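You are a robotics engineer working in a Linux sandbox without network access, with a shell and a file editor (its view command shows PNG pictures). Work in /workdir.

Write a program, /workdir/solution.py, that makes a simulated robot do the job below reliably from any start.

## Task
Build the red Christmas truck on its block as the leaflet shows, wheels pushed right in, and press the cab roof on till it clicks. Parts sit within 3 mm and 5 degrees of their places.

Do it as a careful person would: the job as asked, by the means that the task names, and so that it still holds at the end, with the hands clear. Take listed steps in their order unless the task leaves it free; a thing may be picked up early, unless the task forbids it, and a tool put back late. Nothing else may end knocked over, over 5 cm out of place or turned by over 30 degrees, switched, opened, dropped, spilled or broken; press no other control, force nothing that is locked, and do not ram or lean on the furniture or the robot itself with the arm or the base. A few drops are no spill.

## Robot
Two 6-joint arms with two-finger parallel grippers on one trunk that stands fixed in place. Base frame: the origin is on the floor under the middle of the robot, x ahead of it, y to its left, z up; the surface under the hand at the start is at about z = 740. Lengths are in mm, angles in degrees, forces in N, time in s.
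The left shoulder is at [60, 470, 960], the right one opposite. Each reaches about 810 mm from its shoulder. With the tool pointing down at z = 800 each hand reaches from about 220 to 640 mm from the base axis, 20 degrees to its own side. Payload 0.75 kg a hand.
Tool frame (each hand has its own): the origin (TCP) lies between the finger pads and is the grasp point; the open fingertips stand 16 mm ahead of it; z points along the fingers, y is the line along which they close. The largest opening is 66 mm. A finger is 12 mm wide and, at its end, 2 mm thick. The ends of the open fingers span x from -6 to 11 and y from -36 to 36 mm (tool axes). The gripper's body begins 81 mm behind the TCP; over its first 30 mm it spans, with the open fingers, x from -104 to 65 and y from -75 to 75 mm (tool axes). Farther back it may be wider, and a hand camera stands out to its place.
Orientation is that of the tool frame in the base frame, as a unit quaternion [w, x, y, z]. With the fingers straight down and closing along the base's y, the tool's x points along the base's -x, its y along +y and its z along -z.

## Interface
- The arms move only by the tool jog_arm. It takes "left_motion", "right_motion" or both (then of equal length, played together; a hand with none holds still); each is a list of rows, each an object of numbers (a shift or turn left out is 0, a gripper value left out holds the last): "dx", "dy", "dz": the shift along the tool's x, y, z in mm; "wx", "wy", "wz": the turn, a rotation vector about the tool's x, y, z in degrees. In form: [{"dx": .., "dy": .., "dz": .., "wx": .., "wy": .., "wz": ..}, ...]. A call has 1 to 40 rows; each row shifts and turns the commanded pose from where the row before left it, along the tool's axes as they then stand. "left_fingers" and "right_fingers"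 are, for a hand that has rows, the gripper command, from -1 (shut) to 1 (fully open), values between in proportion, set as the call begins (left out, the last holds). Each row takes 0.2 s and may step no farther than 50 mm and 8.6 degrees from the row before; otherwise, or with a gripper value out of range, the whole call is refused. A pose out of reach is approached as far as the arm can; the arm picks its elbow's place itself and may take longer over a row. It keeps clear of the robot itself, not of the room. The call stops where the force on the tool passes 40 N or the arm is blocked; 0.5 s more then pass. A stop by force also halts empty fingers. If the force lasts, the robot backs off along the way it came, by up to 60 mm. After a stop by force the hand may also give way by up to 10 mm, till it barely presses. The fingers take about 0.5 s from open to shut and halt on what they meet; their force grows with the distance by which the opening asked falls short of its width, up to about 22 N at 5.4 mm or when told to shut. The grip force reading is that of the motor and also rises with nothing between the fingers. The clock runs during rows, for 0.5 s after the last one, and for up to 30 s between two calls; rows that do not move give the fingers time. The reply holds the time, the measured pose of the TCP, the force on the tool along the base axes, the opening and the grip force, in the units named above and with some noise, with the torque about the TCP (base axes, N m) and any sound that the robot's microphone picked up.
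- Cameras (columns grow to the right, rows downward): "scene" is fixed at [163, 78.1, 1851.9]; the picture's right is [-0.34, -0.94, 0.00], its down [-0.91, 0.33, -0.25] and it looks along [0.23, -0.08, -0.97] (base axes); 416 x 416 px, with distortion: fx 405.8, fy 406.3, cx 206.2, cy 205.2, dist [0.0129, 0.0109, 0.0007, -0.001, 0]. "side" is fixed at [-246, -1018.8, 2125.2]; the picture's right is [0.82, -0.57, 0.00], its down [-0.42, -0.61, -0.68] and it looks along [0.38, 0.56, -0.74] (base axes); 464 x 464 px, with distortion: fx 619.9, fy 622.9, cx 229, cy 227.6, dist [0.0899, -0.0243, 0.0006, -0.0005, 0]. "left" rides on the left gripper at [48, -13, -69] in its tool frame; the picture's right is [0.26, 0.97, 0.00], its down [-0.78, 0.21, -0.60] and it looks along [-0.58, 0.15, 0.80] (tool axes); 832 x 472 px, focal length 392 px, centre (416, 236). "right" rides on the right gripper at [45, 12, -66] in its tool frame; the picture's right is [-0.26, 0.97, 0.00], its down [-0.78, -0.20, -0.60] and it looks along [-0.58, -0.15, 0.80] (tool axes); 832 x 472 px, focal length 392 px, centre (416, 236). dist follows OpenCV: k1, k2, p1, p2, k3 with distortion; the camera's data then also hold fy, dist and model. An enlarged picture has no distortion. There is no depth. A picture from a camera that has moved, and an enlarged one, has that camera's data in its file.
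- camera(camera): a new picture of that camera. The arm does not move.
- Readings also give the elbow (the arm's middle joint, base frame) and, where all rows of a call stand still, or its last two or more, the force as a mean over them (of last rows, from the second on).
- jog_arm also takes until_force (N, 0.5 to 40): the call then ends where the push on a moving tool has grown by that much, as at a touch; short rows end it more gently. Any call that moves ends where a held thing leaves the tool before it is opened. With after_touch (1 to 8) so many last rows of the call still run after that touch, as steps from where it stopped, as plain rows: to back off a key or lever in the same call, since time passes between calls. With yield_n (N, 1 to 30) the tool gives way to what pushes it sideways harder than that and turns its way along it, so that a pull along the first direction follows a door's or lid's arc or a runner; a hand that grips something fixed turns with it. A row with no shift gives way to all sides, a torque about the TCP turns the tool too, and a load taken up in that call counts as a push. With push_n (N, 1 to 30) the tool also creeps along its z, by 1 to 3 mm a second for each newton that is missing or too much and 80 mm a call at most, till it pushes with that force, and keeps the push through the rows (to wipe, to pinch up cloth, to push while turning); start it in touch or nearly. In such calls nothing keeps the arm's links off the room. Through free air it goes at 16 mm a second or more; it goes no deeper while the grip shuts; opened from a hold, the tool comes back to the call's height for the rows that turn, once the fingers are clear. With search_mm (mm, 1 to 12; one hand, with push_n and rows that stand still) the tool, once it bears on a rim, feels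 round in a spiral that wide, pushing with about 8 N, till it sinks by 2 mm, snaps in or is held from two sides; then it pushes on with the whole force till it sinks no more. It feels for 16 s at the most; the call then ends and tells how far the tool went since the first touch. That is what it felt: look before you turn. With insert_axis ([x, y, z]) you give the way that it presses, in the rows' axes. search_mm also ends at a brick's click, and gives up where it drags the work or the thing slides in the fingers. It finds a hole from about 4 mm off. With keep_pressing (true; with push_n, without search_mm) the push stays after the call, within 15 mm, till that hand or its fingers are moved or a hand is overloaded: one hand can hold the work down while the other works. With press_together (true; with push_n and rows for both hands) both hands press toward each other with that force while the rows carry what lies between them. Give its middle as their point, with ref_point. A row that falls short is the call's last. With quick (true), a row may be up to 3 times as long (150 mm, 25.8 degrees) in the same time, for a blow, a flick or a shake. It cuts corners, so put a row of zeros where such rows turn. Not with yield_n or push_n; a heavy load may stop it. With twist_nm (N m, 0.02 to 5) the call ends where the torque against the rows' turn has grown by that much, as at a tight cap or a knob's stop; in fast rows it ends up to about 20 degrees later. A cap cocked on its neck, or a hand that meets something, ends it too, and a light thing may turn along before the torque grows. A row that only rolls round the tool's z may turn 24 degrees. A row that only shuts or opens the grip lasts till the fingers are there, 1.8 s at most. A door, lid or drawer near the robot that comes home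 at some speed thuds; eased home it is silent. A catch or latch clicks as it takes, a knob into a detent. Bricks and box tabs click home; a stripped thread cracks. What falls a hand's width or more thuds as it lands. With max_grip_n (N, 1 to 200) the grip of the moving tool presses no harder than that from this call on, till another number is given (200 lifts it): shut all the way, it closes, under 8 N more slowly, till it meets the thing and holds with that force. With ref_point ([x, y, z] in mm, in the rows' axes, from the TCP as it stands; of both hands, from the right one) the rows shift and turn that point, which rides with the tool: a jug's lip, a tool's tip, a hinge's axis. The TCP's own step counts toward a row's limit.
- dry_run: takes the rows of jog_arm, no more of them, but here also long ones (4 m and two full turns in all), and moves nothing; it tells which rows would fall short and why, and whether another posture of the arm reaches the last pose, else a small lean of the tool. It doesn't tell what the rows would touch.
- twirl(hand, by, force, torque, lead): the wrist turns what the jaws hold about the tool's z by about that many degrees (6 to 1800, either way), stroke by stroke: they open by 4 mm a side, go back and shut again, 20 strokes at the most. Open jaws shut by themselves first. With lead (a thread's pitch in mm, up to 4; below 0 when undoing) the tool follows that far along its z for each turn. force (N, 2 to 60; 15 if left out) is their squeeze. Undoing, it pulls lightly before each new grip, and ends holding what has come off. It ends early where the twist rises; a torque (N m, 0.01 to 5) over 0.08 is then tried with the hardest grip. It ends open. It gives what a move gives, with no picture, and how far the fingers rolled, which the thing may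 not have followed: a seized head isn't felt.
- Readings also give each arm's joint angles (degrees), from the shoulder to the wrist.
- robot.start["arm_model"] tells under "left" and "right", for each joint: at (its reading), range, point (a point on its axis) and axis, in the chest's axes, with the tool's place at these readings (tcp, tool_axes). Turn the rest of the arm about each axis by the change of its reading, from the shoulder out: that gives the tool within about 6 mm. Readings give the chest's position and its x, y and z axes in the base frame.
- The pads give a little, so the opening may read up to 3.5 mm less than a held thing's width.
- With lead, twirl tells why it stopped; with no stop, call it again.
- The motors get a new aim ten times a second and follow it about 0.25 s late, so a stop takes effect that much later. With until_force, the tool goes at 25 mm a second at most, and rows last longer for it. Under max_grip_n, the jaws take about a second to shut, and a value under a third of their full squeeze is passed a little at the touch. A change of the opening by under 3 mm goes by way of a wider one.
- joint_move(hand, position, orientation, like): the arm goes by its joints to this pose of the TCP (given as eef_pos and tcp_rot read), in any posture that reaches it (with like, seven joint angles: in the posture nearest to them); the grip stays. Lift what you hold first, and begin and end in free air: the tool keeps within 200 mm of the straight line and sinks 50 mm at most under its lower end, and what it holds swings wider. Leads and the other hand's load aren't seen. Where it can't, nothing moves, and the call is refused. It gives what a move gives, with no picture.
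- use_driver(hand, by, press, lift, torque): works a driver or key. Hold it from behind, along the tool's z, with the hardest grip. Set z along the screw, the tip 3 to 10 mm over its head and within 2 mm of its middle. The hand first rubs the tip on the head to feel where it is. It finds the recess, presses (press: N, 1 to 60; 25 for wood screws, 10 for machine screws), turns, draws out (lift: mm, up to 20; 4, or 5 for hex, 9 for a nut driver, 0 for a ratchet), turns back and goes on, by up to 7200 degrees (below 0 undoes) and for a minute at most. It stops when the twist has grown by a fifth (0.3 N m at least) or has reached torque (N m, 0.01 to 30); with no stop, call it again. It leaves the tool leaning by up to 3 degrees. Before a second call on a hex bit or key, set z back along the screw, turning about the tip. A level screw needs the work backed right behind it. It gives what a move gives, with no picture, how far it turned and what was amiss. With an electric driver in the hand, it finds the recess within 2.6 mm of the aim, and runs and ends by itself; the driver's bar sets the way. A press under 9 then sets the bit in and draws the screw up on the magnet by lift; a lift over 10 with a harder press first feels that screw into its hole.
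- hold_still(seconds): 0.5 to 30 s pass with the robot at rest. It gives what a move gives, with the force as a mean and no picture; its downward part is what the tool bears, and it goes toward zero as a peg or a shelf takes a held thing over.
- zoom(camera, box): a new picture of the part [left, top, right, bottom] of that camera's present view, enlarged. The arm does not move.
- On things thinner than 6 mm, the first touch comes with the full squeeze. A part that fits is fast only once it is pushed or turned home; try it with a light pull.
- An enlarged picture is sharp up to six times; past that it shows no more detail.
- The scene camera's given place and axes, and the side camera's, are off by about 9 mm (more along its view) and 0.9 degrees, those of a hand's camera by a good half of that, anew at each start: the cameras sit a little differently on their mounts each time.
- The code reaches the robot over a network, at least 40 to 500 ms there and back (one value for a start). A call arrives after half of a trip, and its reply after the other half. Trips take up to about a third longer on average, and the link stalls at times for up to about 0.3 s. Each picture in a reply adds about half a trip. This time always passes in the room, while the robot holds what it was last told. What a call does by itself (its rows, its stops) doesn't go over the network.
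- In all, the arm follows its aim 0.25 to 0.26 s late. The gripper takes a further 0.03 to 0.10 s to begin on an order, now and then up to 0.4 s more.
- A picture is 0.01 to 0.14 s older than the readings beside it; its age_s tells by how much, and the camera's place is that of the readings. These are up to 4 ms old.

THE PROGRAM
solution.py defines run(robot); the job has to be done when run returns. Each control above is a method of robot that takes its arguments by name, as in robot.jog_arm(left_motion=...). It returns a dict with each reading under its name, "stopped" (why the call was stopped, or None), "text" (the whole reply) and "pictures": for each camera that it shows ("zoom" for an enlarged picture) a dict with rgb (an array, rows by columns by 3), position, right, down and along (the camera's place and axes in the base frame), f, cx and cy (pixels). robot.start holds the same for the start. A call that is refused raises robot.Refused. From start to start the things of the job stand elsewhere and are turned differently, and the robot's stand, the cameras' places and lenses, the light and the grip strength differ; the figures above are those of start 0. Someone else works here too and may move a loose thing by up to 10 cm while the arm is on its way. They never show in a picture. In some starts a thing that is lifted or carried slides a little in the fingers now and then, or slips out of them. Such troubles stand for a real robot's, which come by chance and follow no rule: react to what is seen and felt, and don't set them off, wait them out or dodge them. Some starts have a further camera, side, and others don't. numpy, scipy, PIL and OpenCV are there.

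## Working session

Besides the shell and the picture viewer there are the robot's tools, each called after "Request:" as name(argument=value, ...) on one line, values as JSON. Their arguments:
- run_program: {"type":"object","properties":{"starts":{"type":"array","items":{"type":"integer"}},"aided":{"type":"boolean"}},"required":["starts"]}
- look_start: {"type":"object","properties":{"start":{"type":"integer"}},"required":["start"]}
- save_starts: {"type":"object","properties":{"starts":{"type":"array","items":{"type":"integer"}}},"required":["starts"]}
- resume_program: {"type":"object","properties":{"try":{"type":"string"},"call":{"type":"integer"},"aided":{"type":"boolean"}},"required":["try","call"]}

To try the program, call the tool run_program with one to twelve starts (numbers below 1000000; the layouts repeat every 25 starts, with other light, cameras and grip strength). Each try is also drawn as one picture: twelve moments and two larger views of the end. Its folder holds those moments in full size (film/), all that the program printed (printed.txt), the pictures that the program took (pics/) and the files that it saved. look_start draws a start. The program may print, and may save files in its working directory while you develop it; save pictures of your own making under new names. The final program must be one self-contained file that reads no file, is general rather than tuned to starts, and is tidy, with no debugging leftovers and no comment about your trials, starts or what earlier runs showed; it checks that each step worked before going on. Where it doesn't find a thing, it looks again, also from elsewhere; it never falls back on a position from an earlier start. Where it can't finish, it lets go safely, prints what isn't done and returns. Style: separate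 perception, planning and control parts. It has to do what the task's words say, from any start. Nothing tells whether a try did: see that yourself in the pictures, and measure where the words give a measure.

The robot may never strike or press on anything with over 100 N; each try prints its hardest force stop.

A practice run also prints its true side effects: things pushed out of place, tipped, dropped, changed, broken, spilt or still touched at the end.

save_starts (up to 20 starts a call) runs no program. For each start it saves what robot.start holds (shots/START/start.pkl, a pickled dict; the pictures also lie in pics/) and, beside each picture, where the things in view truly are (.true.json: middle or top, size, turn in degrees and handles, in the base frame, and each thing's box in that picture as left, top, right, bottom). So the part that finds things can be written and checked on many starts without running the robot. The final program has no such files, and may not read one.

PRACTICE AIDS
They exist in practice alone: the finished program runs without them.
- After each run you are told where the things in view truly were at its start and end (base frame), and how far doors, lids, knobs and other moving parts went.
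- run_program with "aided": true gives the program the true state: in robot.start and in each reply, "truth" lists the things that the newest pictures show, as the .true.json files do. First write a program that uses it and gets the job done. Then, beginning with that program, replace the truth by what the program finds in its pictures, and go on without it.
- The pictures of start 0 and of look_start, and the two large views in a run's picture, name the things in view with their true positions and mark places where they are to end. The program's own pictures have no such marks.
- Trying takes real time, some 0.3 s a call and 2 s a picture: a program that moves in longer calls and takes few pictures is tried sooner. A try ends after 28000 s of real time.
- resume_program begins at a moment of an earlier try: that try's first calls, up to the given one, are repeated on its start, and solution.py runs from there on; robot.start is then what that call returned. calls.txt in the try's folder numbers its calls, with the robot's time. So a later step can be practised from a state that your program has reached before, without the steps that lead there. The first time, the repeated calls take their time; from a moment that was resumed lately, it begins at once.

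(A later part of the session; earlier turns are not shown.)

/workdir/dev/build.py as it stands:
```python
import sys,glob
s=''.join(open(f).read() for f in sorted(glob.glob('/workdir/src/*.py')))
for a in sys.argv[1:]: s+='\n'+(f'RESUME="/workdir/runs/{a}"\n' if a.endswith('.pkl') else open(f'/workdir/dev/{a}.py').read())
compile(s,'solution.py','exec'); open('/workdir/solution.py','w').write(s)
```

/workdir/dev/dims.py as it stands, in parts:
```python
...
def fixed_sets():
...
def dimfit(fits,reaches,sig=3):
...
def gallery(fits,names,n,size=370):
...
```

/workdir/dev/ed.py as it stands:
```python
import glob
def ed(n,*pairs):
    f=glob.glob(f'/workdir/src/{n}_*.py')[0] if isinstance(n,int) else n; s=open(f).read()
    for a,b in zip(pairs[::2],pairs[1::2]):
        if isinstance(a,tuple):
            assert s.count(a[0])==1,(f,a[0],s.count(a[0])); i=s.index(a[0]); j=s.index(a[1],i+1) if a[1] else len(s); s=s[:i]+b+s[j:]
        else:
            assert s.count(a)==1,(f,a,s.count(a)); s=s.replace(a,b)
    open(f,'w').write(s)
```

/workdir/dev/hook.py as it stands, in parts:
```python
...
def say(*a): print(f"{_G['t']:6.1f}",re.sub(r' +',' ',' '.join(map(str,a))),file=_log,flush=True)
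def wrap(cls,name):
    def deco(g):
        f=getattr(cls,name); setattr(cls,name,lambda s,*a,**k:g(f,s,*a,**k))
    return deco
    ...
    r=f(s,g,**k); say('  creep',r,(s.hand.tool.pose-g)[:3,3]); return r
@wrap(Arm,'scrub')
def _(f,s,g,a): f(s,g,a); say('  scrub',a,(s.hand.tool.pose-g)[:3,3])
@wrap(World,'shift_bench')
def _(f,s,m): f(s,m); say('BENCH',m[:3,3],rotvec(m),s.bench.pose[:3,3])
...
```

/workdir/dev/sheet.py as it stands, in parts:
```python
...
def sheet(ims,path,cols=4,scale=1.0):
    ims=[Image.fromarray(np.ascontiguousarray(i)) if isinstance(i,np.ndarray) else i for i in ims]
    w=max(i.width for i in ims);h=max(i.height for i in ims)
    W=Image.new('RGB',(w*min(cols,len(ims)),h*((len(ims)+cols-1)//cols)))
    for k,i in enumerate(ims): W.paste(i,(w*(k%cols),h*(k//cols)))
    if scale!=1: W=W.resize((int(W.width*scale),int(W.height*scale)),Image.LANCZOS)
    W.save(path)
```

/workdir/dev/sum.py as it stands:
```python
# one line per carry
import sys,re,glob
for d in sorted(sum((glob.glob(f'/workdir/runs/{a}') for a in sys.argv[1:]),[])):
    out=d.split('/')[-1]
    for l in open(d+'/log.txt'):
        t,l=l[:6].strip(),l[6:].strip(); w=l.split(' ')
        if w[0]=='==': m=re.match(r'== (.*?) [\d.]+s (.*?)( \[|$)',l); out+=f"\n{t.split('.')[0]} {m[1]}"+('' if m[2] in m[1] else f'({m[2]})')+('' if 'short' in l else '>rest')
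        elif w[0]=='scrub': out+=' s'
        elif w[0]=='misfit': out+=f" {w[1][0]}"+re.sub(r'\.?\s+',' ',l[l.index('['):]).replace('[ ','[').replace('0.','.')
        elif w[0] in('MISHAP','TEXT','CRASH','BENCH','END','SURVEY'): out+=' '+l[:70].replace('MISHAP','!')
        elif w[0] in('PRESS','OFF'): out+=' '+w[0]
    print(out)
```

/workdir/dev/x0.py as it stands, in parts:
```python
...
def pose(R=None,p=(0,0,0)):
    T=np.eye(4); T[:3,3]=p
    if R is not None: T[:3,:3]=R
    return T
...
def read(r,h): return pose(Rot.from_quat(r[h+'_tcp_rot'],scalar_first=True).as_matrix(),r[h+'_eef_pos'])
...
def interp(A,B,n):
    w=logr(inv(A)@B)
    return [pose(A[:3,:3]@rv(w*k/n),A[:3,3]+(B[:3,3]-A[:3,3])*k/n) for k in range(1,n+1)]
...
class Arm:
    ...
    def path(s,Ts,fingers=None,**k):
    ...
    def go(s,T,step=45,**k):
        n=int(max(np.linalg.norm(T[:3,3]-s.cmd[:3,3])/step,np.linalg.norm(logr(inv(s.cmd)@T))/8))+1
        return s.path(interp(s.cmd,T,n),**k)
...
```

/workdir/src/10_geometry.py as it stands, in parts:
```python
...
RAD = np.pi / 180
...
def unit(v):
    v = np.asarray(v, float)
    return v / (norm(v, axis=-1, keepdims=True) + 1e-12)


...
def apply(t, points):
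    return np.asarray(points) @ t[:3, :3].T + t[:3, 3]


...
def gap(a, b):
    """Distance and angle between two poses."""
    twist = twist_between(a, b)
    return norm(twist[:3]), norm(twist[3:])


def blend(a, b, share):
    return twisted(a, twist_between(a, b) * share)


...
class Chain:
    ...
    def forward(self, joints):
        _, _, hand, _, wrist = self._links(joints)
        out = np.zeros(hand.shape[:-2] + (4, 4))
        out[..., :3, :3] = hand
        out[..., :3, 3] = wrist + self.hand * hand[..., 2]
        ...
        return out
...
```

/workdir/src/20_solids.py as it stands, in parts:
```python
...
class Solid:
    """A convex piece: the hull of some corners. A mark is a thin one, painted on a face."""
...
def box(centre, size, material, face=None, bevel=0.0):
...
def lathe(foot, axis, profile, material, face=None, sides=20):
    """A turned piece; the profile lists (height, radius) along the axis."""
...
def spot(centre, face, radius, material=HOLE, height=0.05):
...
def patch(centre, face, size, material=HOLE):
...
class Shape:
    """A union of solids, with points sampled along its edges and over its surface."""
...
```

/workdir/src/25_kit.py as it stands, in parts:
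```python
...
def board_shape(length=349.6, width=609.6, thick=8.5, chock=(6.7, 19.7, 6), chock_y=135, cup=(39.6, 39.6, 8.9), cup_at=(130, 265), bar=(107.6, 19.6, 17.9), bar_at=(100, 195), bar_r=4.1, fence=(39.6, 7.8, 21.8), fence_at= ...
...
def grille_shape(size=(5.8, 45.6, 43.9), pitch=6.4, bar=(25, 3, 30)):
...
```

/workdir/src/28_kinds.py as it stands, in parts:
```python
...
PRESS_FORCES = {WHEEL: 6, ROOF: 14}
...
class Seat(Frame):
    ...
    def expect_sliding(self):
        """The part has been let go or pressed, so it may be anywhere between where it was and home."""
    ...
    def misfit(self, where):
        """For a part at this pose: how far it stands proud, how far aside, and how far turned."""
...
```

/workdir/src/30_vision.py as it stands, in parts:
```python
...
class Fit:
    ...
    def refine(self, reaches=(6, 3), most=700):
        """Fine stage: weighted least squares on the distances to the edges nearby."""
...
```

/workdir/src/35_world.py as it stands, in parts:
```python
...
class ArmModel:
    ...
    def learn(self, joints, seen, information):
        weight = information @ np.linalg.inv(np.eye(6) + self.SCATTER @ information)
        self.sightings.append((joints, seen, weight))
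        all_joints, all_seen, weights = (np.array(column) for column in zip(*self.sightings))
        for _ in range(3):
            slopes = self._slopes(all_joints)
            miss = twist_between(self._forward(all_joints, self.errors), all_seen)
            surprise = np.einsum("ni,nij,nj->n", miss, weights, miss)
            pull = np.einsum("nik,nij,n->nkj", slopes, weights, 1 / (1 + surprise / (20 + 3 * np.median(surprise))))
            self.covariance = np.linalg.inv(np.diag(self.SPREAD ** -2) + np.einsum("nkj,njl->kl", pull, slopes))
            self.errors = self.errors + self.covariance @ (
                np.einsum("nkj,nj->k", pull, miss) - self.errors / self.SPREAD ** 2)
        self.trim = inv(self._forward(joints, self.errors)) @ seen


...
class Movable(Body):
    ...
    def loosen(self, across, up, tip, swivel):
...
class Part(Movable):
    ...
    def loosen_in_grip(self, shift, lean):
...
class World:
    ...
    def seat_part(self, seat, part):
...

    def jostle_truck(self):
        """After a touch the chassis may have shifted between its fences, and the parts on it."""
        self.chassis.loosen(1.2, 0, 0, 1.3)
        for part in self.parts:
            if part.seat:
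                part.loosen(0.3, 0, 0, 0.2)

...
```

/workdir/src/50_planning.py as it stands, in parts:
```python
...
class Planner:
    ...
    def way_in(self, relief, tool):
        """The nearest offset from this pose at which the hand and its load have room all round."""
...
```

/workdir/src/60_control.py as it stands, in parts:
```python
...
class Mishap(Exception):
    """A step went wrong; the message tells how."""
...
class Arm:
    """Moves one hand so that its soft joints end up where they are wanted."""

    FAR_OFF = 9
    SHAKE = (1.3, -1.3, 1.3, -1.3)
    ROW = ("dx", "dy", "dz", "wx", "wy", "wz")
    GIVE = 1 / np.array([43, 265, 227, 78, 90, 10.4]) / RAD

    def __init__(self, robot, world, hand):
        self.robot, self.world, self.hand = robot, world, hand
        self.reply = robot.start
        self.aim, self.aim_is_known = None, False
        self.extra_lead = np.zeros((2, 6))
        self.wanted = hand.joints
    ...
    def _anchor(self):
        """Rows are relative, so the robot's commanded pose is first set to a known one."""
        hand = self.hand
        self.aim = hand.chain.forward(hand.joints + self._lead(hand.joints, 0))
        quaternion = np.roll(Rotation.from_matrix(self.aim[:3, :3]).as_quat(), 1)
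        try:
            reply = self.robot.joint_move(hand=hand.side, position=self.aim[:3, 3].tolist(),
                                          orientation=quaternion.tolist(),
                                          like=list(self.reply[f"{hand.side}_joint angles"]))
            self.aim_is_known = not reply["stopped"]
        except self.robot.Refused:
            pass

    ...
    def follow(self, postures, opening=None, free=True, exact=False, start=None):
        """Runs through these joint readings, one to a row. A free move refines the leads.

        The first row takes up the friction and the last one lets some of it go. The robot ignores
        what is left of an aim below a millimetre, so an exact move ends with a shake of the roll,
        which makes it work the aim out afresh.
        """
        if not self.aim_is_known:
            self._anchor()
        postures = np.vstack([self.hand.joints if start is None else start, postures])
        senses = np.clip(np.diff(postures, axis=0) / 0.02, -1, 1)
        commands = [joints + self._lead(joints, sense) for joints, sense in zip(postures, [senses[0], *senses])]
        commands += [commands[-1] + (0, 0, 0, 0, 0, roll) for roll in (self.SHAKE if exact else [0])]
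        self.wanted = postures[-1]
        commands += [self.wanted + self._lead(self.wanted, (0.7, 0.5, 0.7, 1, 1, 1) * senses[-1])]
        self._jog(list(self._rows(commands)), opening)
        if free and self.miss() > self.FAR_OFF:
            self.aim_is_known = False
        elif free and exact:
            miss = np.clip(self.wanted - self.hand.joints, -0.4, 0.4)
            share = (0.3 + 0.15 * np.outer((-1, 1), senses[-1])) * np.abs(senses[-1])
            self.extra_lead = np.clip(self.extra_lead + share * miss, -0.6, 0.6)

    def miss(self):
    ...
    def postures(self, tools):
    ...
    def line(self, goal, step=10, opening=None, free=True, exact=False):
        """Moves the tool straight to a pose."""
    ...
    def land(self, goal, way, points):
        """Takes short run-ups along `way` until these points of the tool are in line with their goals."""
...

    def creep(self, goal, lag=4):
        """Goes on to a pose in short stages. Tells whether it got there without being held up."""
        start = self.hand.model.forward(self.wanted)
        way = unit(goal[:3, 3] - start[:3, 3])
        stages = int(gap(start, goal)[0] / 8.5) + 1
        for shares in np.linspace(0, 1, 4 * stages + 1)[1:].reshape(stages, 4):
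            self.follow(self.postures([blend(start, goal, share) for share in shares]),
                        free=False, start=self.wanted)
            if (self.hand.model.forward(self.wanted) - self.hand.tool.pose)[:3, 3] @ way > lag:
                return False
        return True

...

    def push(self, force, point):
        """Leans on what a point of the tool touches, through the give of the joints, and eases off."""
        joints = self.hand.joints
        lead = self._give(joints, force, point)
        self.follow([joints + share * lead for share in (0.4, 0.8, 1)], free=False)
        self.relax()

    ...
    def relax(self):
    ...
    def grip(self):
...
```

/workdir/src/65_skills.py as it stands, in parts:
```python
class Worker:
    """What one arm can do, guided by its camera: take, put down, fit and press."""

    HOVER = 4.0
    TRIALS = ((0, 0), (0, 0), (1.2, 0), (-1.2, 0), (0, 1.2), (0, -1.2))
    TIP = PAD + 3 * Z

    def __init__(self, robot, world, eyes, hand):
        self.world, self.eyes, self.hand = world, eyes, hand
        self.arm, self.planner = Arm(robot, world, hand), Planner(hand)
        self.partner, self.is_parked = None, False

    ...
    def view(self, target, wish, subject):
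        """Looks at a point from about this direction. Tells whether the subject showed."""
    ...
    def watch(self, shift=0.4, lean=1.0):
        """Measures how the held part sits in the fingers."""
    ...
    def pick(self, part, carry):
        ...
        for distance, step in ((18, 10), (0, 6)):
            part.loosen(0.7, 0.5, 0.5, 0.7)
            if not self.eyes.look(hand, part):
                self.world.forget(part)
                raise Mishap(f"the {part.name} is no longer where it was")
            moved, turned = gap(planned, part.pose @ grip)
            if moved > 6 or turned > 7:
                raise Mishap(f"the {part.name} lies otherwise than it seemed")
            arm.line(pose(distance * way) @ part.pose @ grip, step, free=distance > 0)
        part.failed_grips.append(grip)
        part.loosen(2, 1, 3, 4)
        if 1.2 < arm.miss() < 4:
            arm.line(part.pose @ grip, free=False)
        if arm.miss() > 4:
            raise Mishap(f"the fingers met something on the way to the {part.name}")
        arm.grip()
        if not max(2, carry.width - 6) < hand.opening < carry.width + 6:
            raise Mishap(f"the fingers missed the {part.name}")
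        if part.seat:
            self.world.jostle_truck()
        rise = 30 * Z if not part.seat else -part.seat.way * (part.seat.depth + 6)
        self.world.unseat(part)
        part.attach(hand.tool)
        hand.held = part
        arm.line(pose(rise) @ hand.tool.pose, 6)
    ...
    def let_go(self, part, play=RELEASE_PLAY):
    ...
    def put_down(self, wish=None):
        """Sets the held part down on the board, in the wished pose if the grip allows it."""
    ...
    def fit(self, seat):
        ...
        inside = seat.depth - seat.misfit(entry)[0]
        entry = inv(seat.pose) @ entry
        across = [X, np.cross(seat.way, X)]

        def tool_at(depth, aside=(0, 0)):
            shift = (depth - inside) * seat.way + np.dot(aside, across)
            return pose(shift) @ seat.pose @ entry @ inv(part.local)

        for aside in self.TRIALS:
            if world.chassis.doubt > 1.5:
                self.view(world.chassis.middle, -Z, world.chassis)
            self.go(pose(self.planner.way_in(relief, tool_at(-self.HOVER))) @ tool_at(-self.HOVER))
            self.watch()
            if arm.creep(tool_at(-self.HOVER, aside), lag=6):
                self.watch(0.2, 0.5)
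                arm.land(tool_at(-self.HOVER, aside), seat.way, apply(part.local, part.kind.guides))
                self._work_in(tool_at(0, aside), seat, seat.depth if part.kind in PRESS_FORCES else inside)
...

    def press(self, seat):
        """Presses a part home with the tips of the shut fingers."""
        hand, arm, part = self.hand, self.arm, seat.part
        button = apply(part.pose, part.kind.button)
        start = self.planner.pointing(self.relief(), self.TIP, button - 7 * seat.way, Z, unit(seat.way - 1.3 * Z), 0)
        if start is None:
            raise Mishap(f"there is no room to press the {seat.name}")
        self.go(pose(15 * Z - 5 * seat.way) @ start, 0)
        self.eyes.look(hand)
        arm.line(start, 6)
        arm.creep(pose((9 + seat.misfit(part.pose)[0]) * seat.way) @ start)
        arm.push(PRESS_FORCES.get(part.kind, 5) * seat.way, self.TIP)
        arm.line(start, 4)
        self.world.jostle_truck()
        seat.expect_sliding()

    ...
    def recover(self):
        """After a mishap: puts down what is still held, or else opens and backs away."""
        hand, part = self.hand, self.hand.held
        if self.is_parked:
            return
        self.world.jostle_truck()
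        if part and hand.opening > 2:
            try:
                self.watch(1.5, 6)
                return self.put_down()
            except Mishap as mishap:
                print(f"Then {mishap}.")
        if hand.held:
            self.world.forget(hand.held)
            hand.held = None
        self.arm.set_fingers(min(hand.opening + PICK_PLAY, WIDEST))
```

```bash
cd /workdir && cat > /tmp/e.py <<'EOF'
import sys; sys.path.insert(0,'dev')
from ed import ed
ed(60,
'''    SHAKE = (1.3, -1.3, 1.3, -1.3)
''','',
'''        commands += [commands[-1] + (0, 0, 0, 0, 0, roll) for roll in (self.SHAKE if exact else [0])]
        self.wanted = postures[-1]
''','''        self.wanted = postures[-1]
        shake = [1.3, -1.3] * round(np.interp(self.wanted[2], (25, 50), (5, 2))) if exact else [0]
        commands += [commands[-1] + (0, 0, 0, 0, 0, roll) for roll in shake]
''',
('    def creep(self','    def push(self'),
'''    def lag(self, way):
        return (self.hand.model.forward(self.wanted) - self.hand.tool.pose)[:3, 3] @ way

    def creep(self, goal, lag=4, exact=False):
        """Goes on to a pose in short stages. Tells whether it got there without being held up."""
        start = self.hand.model.forward(self.wanted)
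        stages = int(gap(start, goal)[0] / 10) + 1
        for shares in np.linspace(0, 1, 4 * stages + 1)[1:].reshape(stages, 4):
            self.follow(self.postures([blend(start, goal, share) for share in shares]),
                        free=False, exact=exact, start=self.wanted)
            if self.lag(unit(goal[:3, 3] - start[:3, 3])) > lag:
                return False
        return True

''')
ed(65,
('    HOVER = 4.0','    TIP ='),
'''    TRIALS = ((0, 0), (0, 0), (1, 0), (-1, 0), (0, 1), (0, -1), (2, 0), (-2, 0), (0, 2), (0, -2))
''',
('            arm.line(pose(distance * way) @ part.pose @ grip','        arm.grip()\n        if not max(2'),
'''            arm.line(pose(distance * way) @ part.pose @ grip, step, free=distance > 0, exact=True)
        part.failed_grips.append(grip)
        part.loosen(2, 1, 3, 4)
        if 1.2 < arm.miss() < 8:
            arm.line(part.pose @ grip, free=False, exact=True)
        if arm.miss() > 5:
            raise Mishap(f"the fingers met something on the way to the {part.name}")
''',
('        for aside in self.TRIALS:','    def press(self'),
'''        hover, is_near = 2.5 if seat.kind is WHEEL else 5, False
        arm.heard_click = False
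        for aside in self.TRIALS:
            if world.chassis.doubt > (2.5 if is_near else 1.5):
                self.view(world.chassis.middle, -Z, world.chassis)
                is_near = False
            if not is_near:
                self.go(pose(self.planner.way_in(relief, tool_at(-hover))) @ tool_at(-hover))
                self.watch()
                arm.creep(tool_at(-hover, aside), lag=6)
                is_near = True
            self.watch(0.2, 0.5)
            arm.land(tool_at(-hover, aside), seat.way, apply(part.local, part.kind.guides))
            if self._slide_in(tool_at(0, aside), seat, seat.depth if part.kind in PRESS_FORCES else inside):
                world.jostle_truck()
                self.watch(0.8, 2)
                proud, beside, _ = seat.misfit(part.pose)
                if proud < seat.depth - 3 and beside < 4:
                    break
            else:
                world.jostle_truck(0.4)
                part.loosen_in_grip(0.4, 1)
            proud = seat.misfit(part.pose)[0]
            arm.line(pose(-seat.way * max(seat.depth + hover - proud, hover)) @ hand.tool.pose, 5)
        else:
            raise Mishap(f"the {part.name} won't go into its place")
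        if part.kind in PRESS_FORCES:
            arm.push(PRESS_FORCES[part.kind] * seat.way, part.local[:3, 3])
        else:
            arm.relax()
        world.seat_part(seat, part)
        self.let_go(part)
        world.jostle_truck()
        seat.expect_sliding()

    def _slide_in(self, mouth, seat, wanted):
        """Feels for the seat with the held part, and slides it in so deep. Tells whether it entered."""
        foot = self.hand.held.local[:3, 3]
        for probe in (4, 6.5):
            self.arm.creep(pose(probe * seat.way) @ mouth, lag=8, exact=True)
            if (apply(self.hand.tool.pose, foot) - apply(mouth, foot)) @ seat.way > 2.8:
                if wanted + 1.5 > probe:
                    self.arm.creep(pose((wanted + 1.5) * seat.way) @ mouth, exact=True)
                return True
        return False

''',
('        if part and hand.opening > 2:','        if hand.held:'),
'''        for _ in range(3):
            if hand.held and hand.opening > 2:
                try:
                    self.arm.line(pose(8 * Z) @ hand.tool.pose)
                    self.watch(1.5, 6)
                    return self.put_down()
                except Mishap as mishap:
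                    print(f"Then {mishap}.")
''',
'''        hand, part = self.hand, self.hand.held
        if self.is_parked:''','''        hand = self.hand
        if self.is_parked:''')
ed(35,'''    def jostle_truck(self):''','''    def jostle_truck(self, share=1.0):''',
'''self.chassis.loosen(1.2, 0, 0, 1.3)''','''self.chassis.loosen(1.2 * share, 0, 0, 1.3 * share)''',
'''part.loosen(0.3, 0, 0, 0.2)''','''part.loosen(0.3 * share, 0, 0, 0.2 * share)''')
ed('/workdir/dev/hook.py',('@wrap(Arm,\'scrub\')','@wrap(World'),
'''@wrap(Worker,'_slide_in')
def _(f,s,*a): r=f(s,*a); say('  peck',r); return r
''')
ed('/workdir/dev/sum.py',"elif w[0]=='scrub': out+=' s'","elif w[0]=='peck': out+=' +' if w[1]=='True' else ' -'")
EOF
python /tmp/e.py; cat dev/dims.py dev/lib.py dev/plan.py; sed -n 1,53p dev/x0.py | grep -n "def " 
```

```text
exec(open('/workdir/dev/lib.py').read())
import inspect
from scipy.spatial import cKDTree
BUILD={'board':board_shape,'truck chassis':chassis_shape,'truck wheel':wheel_shape,'bed side':bed_side_shape,'stake rail':rail_shape,'little fir tree':tree_shape,'truck hood':hood_shape,'truck cab':cab_shape,'radiator grille':grille_shape,'tailgate':tailgate_shape,'cab roof':roof_shape}
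PAR={n:{k:np.array(p.default,float) for k,p in inspect.signature(f).parameters.items()} for n,f in BUILD.items()}
def mk(n,P=None): return BUILD[n](**{k:(float(v) if v.ndim==0 else tuple(v)) for k,v in (P or PAR[n]).items()})
SH={n:mk(n) for n in BUILD}
IDX=[(n,k,i) for n in PAR for k in PAR[n] for i in range(PAR[n][k].size)]
P0=np.array([PAR[n][k].flat[i] for n,k,i in IDX])
table=Body('table',Shape([box((250,0,-19),(900,1300,20),TABLE)]))
def tpose(t,K):
    c=SH[t['name']].corners; T=pose(np.array(t['centre'])-K,rot((0,0,t['yaw'])))
    return T@pose(-(c.min(0)+c.max(0))/2)
def mkworld(truth):
    c=[t for t in truth if t['name']=='radiator grille'][0]['centre']; K=np.array([c[0]+25,c[1]-245,749])
    board=Body('board',SH['board']); ch=Body('truck chassis',SH['truck chassis'],pose((0,0,36)))
    parts=[Body(t['name'],SH[t['name']],tpose(t,K)) for t in truth if t['name'] in SH and t['name']!='truck chassis' and t['tilt']==0]
    for b,t in zip(parts,[t for t in truth if t['name'] in SH and t['name']!='truck chassis' and t['tilt']==0]):
        b.local[2,3]+=t['foot_top_z'][0]-749-apply(b.pose,b.shape.corners)[:,2].min()
    return K,board,ch,parts
def fixed_sets():
    out=[]
    for s in (0,2,3,11):
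        D=pickle.load(open(f'/workdir/runs/005_start{s}/d.pkl','rb')); K,board,ch,parts=mkworld(D['start']['truth'])
        sc=[table,board,ch]+parts; views=[]; free={}
        for pics in (D['tiles']+[p for t,p in D['z'][:15]],[p for t,p in D['zs'][:15]]):
            cam=Frame(inv(pose(K))@camera_pose(pics[0])); piv=Frame(); cam.attach(piv); V=[View(p,cam) for p in pics]
            for it in range(3): f=Fit(V,[board,ch]+parts,sc,{piv:[20,20,10,.6,.6,.6]}).search()
            f.refine(); print(s,f.support(board),f.support(ch)); views+=V; free[piv]=[15,15,10,.6,.6,.6]
        for b in parts:
            free[b]=[1,1,.5 if 'wheel' in b.name else .02,.05,.05,1]
        out.append(Fit(views,[board,ch]+parts,sc,free))
    return out
def dimfit(fits,reaches,sig=3):
  for reach in reaches:
    dE={}
    for j,(n,k,i) in enumerate(IDX):
        P={a:b.copy() for a,b in PAR[n].items()}; P[k].flat[i]+=1e-3
        e0=SH[n].edges; e1=mk(n,P).edges; d,ix=cKDTree(e1[:,:3]).query(e0[:,:3])
        dE.setdefault(n,[]).append((j,np.where(d[:,None]<.01,(e1[ix,:3]-e0[:,:3])*1e3,0)))
    trees={n:cKDTree(SH[n].edges[:,:3]) for n in SH}
    cur=np.array([PAR[n][k].flat[i] for n,k,i in IDX])
    H=np.eye(len(IDX))*(1/sig**2+1); g=(P0-cur)/sig**2
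    for f in fits:
        f.refine((reach,)); A=np.linalg.inv(f.prior); a=-A@f.moved(); B=np.zeros((len(A),len(IDX)))
        for o in f.outlines:
            J=np.einsum('ni,nik->nk',o.normals,o.jacobian(f.frames)); e,w=o.residuals(reach/3); w=w/3
            A+=(J.T*w)@J; a+=J.T@(w*e)
            if o.body.name not in SH: continue
            Jb=np.einsum('ni,nik->nk',o.normals,o.jacobian([o.body]))[:,:3]; ix=trees[o.body.name].query(o.points)[1]
            js=[j for j,d in dE[o.body.name]]; G=np.stack([(d[ix]*Jb).sum(1) for j,d in dE[o.body.name]],1)
            H[np.ix_(js,js)]+=(G.T*w)@G; g[js]+=G.T@(w*e); B[:,js]+=(J.T*w)@G
        H-=B.T@np.linalg.solve(A,B); g-=B.T@np.linalg.solve(A,a)
    st=np.linalg.solve(H,g)
    for (n,k,i),d in zip(IDX,st): PAR[n][k].flat[i]+=d
    for n in SH: SH[n]=mk(n)
    for f in fits:
        for b in f.scenery:
            if b.name in SH: b.shape=SH[b.name]
  for n in PAR: print(n,', '.join(f'{k}={np.round(v,1).tolist()}' for k,v in PAR[n].items()))
def gallery(fits,names,n,size=370):
    ims=[]
    for name in names:
        c=sorted([(len(o),id(o),o,f) for f in fits for o in f.outlines if o.body.name==name],reverse=True); seen=set(); k=0
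        for _,_,o,f in c:
            if (id(o.view.camera),id(o.body)) in seen: continue
            seen.add((id(o.view.camera),id(o.body))); ims.append(overlay(o.view,[o],2,o.body,size)); k+=1
            if k==n: break
    return ims
if __name__=='__main__':
    fits=fixed_sets(); dimfit(fits,[9,9,7,7,5,5,4,4,3,3])
    for f in fits: f.refine((3,))
    sheet(gallery(fits,['truck wheel','bed side','stake rail','little fir tree','truck hood','truck cab'],3)+gallery(fits,['radiator grille','tailgate','cab roof'],2),'/tmp/a.png',6,0.85)
import sys,glob,pickle,time,json
sys.path.insert(0,'/workdir/dev')
for _f in sorted(glob.glob('/workdir/src/*.py')): exec(compile(open(_f).read(),_f,'exec'))
from sheet import sheet
np.set_printoptions(precision=2,suppress=True,linewidth=170)
def overlay(view,outlines,k=2,crop=None,size=None):
    im=cv2.resize((255*(view.rgb/255)**.8).astype('uint8'),None,fx=k,fy=k,interpolation=cv2.INTER_CUBIC); P=[]
    for o in outlines:
        if o.view is not view: continue
        w=o.residuals(1.0)[1] if hasattr(o,'found') else np.ones(len(o))
        for p,a in zip(o.pixels,w):
            c=((p+.5)*k-.5)
            cv2.circle(im,tuple(int(round(v*16)) for v in c),int(16*(1 if size is None else 1.2)),(0,255,0) if a>.4 else (0,120,255),-1,cv2.LINE_AA,4)
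        if crop is o.body: P.append(o.pixels*k)
    if crop is not None:
        P=np.vstack(P) if P else view.project(apply(crop.pose,crop.shape.corners))[0]*k
        c=(P.min(0)+P.max(0))/2; w=(P.max(0)-P.min(0)).max()/2+12*k; s=size/2/w
        im=cv2.warpAffine(im,np.array([[s,0,size/2-c[0]*s],[0,s,size/2-c[1]*s]]),(size,size),flags=cv2.INTER_LINEAR)
    return im
def plot(series,w=400,h=280,line=False):
    im=np.full((h,w,3),255,'uint8'); A=np.vstack([np.c_[x,y] for x,y in series]); lo,hi=A.min(0),A.max(0)+1e-9
    f=lambda P:np.c_[40+(P[:,0]-lo[0])/(hi[0]-lo[0])*(w-50),h-20-(P[:,1]-lo[1])/(hi[1]-lo[1])*(h-30)].astype(int)
    for k in (0,1):
        st=10**np.floor(np.log10((hi[k]-lo[k])/2)); st*=[1,2,5][int(np.searchsorted([8,14],(hi[k]-lo[k])/st))]
        for v in np.arange(np.ceil(lo[k]/st)*st,hi[k],st):
            p=f(np.array([[v,v]]))[0]; cv2.line(im,*(((p[0],0),(p[0],h-18)) if k==0 else ((38,p[1]),(w,p[1]))),(220,220,220))
            cv2.putText(im,'%g'%round(v,4),(p[0]-8,h-5) if k==0 else (0,p[1]+4),0,.38,(0,0,0))
    for (x,y),c in zip(series,[(255,0,0),(0,150,0),(0,0,255),(200,0,200),(0,170,170),(0,0,0)]*9):
        P=f(np.c_[x,y])
        for p in P: cv2.circle(im,tuple(p),2,c,-1)
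        if line: cv2.polylines(im,[P],False,c)
    return im
exec(open('/workdir/dev/lib.py').read())
NAMES={'truck wheel':WHEEL,'bed side':BED_SIDE,'stake rail':RAIL,'little fir tree':TREE,'truck hood':HOOD,'truck cab':CAB,'radiator grille':GRILLE,'tailgate':TAILGATE,'cab roof':ROOF}
def truth_of(s):
    T={}
    for f in glob.glob(f'/workdir/shots/{s%25}/pics/*.true.json'):
        for t in json.load(open(f))['things']: T[t['name'],tuple(t['centre'])]=t
    return list(T.values())
def fill(W,truth):
    c=[t for t in truth if t['name']=='radiator grille'][0]['centre']; K=np.array([c[0]+25,c[1]-245,749])
    W.place_robot(pose(-K))
    for t in truth:
        if t['name'] in NAMES and t['tilt']==0:
            k=NAMES[t['name']]; T=pose(np.array(t['centre'])-K,rot((0,0,t['yaw'])))@pose(-k.shape.middle)
            T[2,3]+=t['foot_top_z'][0]-749-apply(T,k.shape.corners)[:,2].min(); W.parts.append(Part(k,T))
    return K
def describe(c,seat=None):
    T=c.goal@c.place_grip; q,sp=c.hand.model.inverse(T)
    return f"{c.hand.side[0]} w{c.width:.0f} tilt{angle(T[:3,2],-Z):.0f} gaze{angle(T[:3,:3]@c.hand.camera.local[:3,2],-Z):.0f} skew{min(angle(np.abs(c.place_grip[:3,1]),a) for a in (X,Y)):.0f} spare{sp:.0f} at{apply(c.place_grip,PAD).round()}"+(f" short{gap(c.goal,seat.pose)[0]:.0f}/{gap(c.goal,seat.pose)[1]:.0f}" if seat else '')
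if __name__=='__main__':
  for s in map(int,sys.argv[1:]):
    S=pickle.load(open(f'/workdir/shots/{s}/start.pkl','rb')); W=World(S); K=fill(W,truth_of(s)); PL=[Planner(h) for h in W.hands]; print('==',s,K)
    for seat in W.seats:
        t0=time.time(); c=[p for p in W.parts if p.kind is seat.kind and p.seat is None]
        if not c: p=Part(seat.kind,seat.pose); p.seat=seat; W.parts.append(p); continue
        p=min(c,key=lambda p:norm(p.middle-seat.pose[:3,3]*(1,4,1)))
        cost,cs=plan_carries(PL,Relief([b for b in W.things if b is not p]),p,seat)
        if cost>10: print(f'{seat.name:18} {cost:5.1f} {time.time()-t0:.1f}s',' | '.join(describe(c,seat if c is cs[-1] else None) for c in cs or []))
        p.pose=seat.pose; p.seat=seat
4:def pose(R=None,p=(0,0,0)):
8:def rv(v): return Rot.from_rotvec(np.radians(v)).as_matrix()
9:def logr(R): return np.degrees(Rot.from_matrix(R[:3,:3]).as_rotvec())
11:def read(r,h): return pose(Rot.from_quat(r[h+'_tcp_rot'],scalar_first=True).as_matrix(),r[h+'_eef_pos'])
12:def campose(p):
15:def row(A,B):
18:def interp(A,B,n):
23:    def __init__(s,robot,h):
27:    def jm(s,T,**k):
29:    def path(s,Ts,fingers=None,**k):
38:    def go(s,T,step=45,**k):
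41:    def T(s): return read(s.last,s.h)
42:    def radial(s,p,tilt=0,roll=0):
45:    def park(s): return s.jm(s.radial([330,620*s.sg,1000]))
46:def proj(p,X):
50:def zoom_at(robot,base,cam,X,z=6):
```

```bash
cd /workdir && cat > /tmp/e.py <<'EOF'
import sys; sys.path.insert(0,'dev')
from ed import ed
ed(20,''' SHADE) = range(14)''',''' SHADE, DARK_RED) = range(15)''','''(85, 50, 22)], np.float32)''','''(85, 50, 22), (80, 24, 24)], np.float32)''')
ed(25,('def grille_shape','def bed_side_shape'),'''def grille_shape(size=(5.9, 45.8, 43.9), pitch=6.4, bar=(25, 3, 30), bevel=0.8):
    return Shape([box((0, 0, size[2] / 2), size, WHITE, bevel=bevel)]
                 + [patch((side * size[0] / 2, pitch * (k - 2.5), bar[0]), side * X, (0, *bar[1:]), TYRE)
                    for k in range(6) for side in (1, -1)])


def tailgate_shape(size=(5.9, 53.8, 43.9), bar=(22, 46, 4), bevel=0.8):
    return Shape([box((0, 0, size[2] / 2), size, RED, bevel=bevel)]
                 + [patch((side * size[0] / 2, 0, bar[0]), side * X, (0, *bar[1:]), WHITE) for side in (1, -1)])


''','''spot((x, 0, size[2]), Z, hole[1])''','''spot((x, 0, size[2]), Z, hole[1], DARK_RED)''')
EOF
python /tmp/e.py; cat > /tmp/d.py <<'EOF'
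__name__='x'
exec(open('/workdir/dev/dims.py').read())
fits=fixed_sets(); dimfit(fits,[9,7,5,4,3,3])
for f in fits: f.refine((3,))
sheet(gallery(fits,['radiator grille','tailgate','stake rail'],4),'/tmp/a.png',4,0.9)
EOF
time python /tmp/d.py | tail -11 | cut -c1-330
```

```text
board length=349.5, width=609.6, thick=8.4, chock=[6.7, 19.6, 6.0], chock_y=135.0, cup=[39.6, 39.5, 8.8], cup_at=[130.1, 265.1], bar=[107.6, 19.6, 17.9], bar_at=[100.1, 195.0], bar_r=4.1, fence=[39.5, 8.1, 21.8], fence_at=[-143.7, 137.5, 46.7, -4.8], rack=[21.7, 67.5, 11.9], slot=[7.8, 58.3, 0.2]
truck chassis size=[263.7, 84.1, 19.6], bumper_at=[-135.0, 0.1, -11.8], bumper=[4.6, 83.6, 13.0], big=[3.9, 12.2], small=[2.9, 12.2], hood=[-100.0, -63.9], cab=[-16.9, 22.0], bed=[30.1, 114.1, 35.0], tree=[45.9, 97.8, 11.8], axle=[-82.1, 71.9, -8.9, 4.1], front=[-121.9, 6.9, 47.3], rear=[122.4, 6.1, 55.2]
truck wheel r=23.0, w=13.9, c=[1.9, 1.8], axle=[3.8, 21.9], hub=[14.9, 8.3], hub_h=[0.2, 0.8]
bed side size=[115.6, 13.7, 33.8], out=22.8, arch=[33.9, 28.1, 10.1, 66.6], hole=[42.0, 3.4]
stake rail post=[9.5, 11.5, 31.5], at=42.0, pin=[3.0, 12.2], slat=[111.4, 5.8, 9.5], heights=[11.0, 23.8]
little fir tree trunk=10.6, t1=[24.0, 19.1, 32.2, 19.1, 50.2, 9.5], t2=[46.2, 16.6, 53.8, 16.6, 72.1, 7.6], t3=[68.8, 12.5, 78.9, 12.6, 100.1, 2.0]
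truck hood length=69.6, half=24.8, wall=24.0, top=37.4, out=57.8, arch=[33.9, 27.9, 9.9, 66.7]
truck cab size=[55.9, 84.0, 72.2], bevel=1.5, knob=[4.0, 7.7], pane=[54.5, 24.0, 68.1, 40.2], pane_x=0.0
radiator grille size=[5.9, 45.4, 44.0], pitch=6.4, bar=[23.2, 3.0, 30.4], bevel=0.4
tailgate size=[6.0, 53.9, 44.3], bar=[22.2, 46.3, 5.0], bevel=0.7
cab roof size=[56.9, 86.8, 14.7], bevel=1.7
real	1m41.228s
user	1m38.772s
sys	0m2.090s
```

View /tmp/a.png

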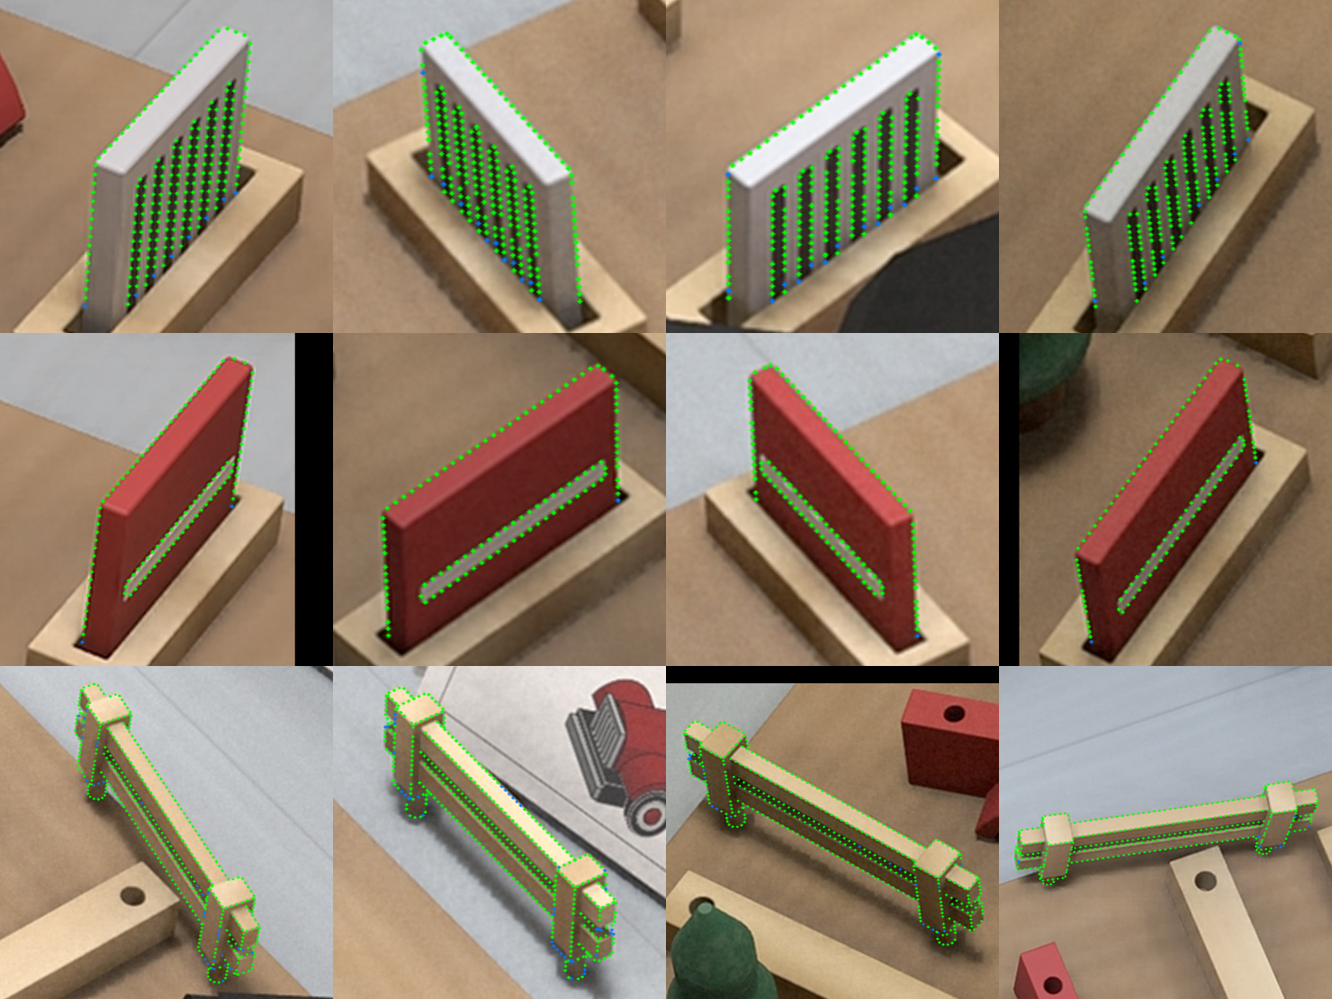

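```bash
cd /workdir && cp src/25_kit.py dev/kit_kw.py && cat > /tmp/e.py <<'EOF'
import sys; sys.path.insert(0,'dev')
from ed import ed
ed(25,('def board_shape','def finger_corners'),'''def board_shape():
    solids = [box((0, 0, -4.25), (349.6, 609.6, 8.5), BOARD), box((0, 0, 8), (200, 60, 16), SHADE)]
    for side in (1, -1):
        solids += [box((x, side * 135, 3), (6.7, 19.7, 6), WOOD) for x in (-155, -115, -75, -35)]
        solids += [box((130, side * 265, 4.45), (39.6, 39.6, 8.9), WOOD),
                   box((100, side * 195, 8.95), (107.6, 19.6, 17.9), WOOD),
                   box((-5, side * 47, 10.9), (39.6, 7.8, 21.8), WOOD)]
        solids += [spot((x, side * 195, 17.9), Z, 4.1, SHADE) for x in (58, 142)]
    solids += [box((x, 0, 10.9), (7.8, 39.6, 21.8), WOOD) for x in (-143.5, 137.5)]
    for x, y in ((-25, 245), (45, 260)):
        solids += [box((x, y, 5.95), (21.7, 67.6, 11.9), WOOD),
                   patch((x, y, 11.9), Z, (8, 58.2, 0), SHADE)]
    return Shape(solids)


def peg(foot, radius, height, axis=Z):
    return lathe(foot, axis, [(0, radius), (height - 1, radius), (height, radius - 1)], WOOD, sides=16)


def chassis_shape():
    solids = [box((0, 0, -9.9), (263.8, 84, 19.8), SLATE),
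              box((-135, 0, -11.5), (5.6, 83.8, 12.5), WHITE, bevel=1.2),
              patch((-122, 0, 0), Z, (7, 47.1, 0)), patch((122, 0, 0), Z, (7, 55, 0))]
    solids += [peg((x, 0, 0), 3.95, 12.1) for x in (-100, -64)]
    solids += [spot((x, 0, 0), Z, 11.7, TYRE) for x in (46, 98)]
    for side in (1, -1):
        solids += [peg((-17, side * 22, 0), 3.95, 12.1)]
        solids += [peg((x, side * 35, 0), 2.95, 12.1) for x in (30, 114)]
        solids += [spot((x, side * 42, -9), side * Y, 4.2) for x in (-82, 72)]
    return Shape(solids)


def wheel_shape():
    return Shape([lathe((0, 0, 0), -Y, [(0, 21), (2, 23), (12, 23), (14, 21)], TYRE, sides=32),
                  peg((0, 0, 0), 3.9, 22, Y),
                  spot((0, -14, 0), -Y, 15, WHITE, 0.3), spot((0, -14, 0), -Y, 8.3, RED, 0.8)])


def fender(near, far):
    a = np.linspace(-66.7, 66.7, 11) * RAD
    return [Solid([(r * np.sin(b), y, r * np.cos(b) - 10) for b in pair for y in (near, far)
                   for r in (28, 34)], RED) for pair in zip(a, a[1:])]


def hood_shape():
    a = np.linspace(0, np.pi, 19)
    section = [(24.9, 0), (-24.9, 0), *zip(24.9 * np.cos(a), 24 + 13.5 * np.sin(a))]
    return Shape([Solid([(x, y, z) for x in (-34.85, 34.85) for y, z in section], RED)]
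                 + fender(24.9, 57.9) + fender(-24.9, -57.9))


def cab_shape():
    return Shape([box((0, 0, 36), (56, 84, 72), RED, bevel=1.5), peg((0, 0, 72), 4, 8),
                  patch((-28, 0, 54.5), -X, (0, 68, 24), GLASS)]
                 + [patch((0, side * 42, 54.5), side * Y, (40, 0, 24), GLASS) for side in (1, -1)])


def roof_shape():
    return Shape([box((0, 0, 7), (57.4, 87.4, 14), WHITE, bevel=1.8)])


def grille_shape():
    return Shape([box((0, 0, 22), (5.9, 45.7, 44), WHITE, bevel=0.6)]
                 + [patch((side * 2.95, y, 23), side * X, (0, 3, 30), TYRE)
                    for y in np.linspace(-16, 16, 6) for side in (1, -1)])


def tailgate_shape():
    return Shape([box((0, 0, 22), (5.9, 53.8, 44), RED, bevel=0.6)]
                 + [patch((side * 2.95, 0, 22), side * X, (0, 46, 5), WHITE) for side in (1, -1)])


def bed_side_shape():
    return Shape([box((0, 0, 17), (115.8, 13.8, 34), RED)] + fender(-6.9, -22.9)
                 + [spot((x, 0, 34), Z, 3.5, DARK_RED) for x in (-42, 42)])


def rail_shape():
    solids = [box((0, 0, z), (111.6, 5.8, 9.7), WOOD) for z in (11, 24)]
    for x in (-42, 42):
        solids += [box((x, 0, 15.85), (9.6, 11.6, 31.7), WOOD), peg((x, 0, 0), 3, 12, -Z)]
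    return Shape(solids)


def tree_shape():
    tiers = ([(24, 19), (32, 19), (50, 9.2)], [(46, 16.5), (54, 16.5), (72, 7.4)],
             [(68.5, 12.5), (79, 12.5), (100, 2)])
    return Shape([lathe((0, 0, 0), Z, [(0, 10.8), (24, 10.8)], BARK)]
                 + [lathe((0, 0, 0), Z, tier, GREEN) for tier in tiers])


''')
EOF
python /tmp/e.py; python dev/build.py hook truthsurvey && time python dev/fake.py 1 | tail -5; python - <<'EOF'
import json,glob
print(sorted({(t['name'],t['yaw']) for f in glob.glob('/workdir/shots/*/pics/*.true.json') for t in json.load(open(f))['things'] if t['name'] in('tailgate','radiator grille')}))
EOF
```

```text
 675.2 == front tree 0.1s tree [217. 293. 41.] cost 8 l w25 tilt50 gaze17 skew15 spare9 at[-1. -4. 71.] short0/0
 738.5 == left stake rail 0.1s stake rail [100. 195. 26.] cost 4 l w6 tilt30 gaze14 skew5 spare16 at[ 0. 0. 24.] short0/0
 784.1 == right stake rail 0.1s stake rail [ 172. -322. 13.] cost 0 r w6 tilt10 gaze27 skew0 spare23 at[ 0. 0. 24.] short0/0
 844.2 END cpu 15 MB 166

[('radiator grille', 0.0), ('tailgate', 0.0)]
real	0m15.331s
user	0m14.013s
sys	0m0.905s
```

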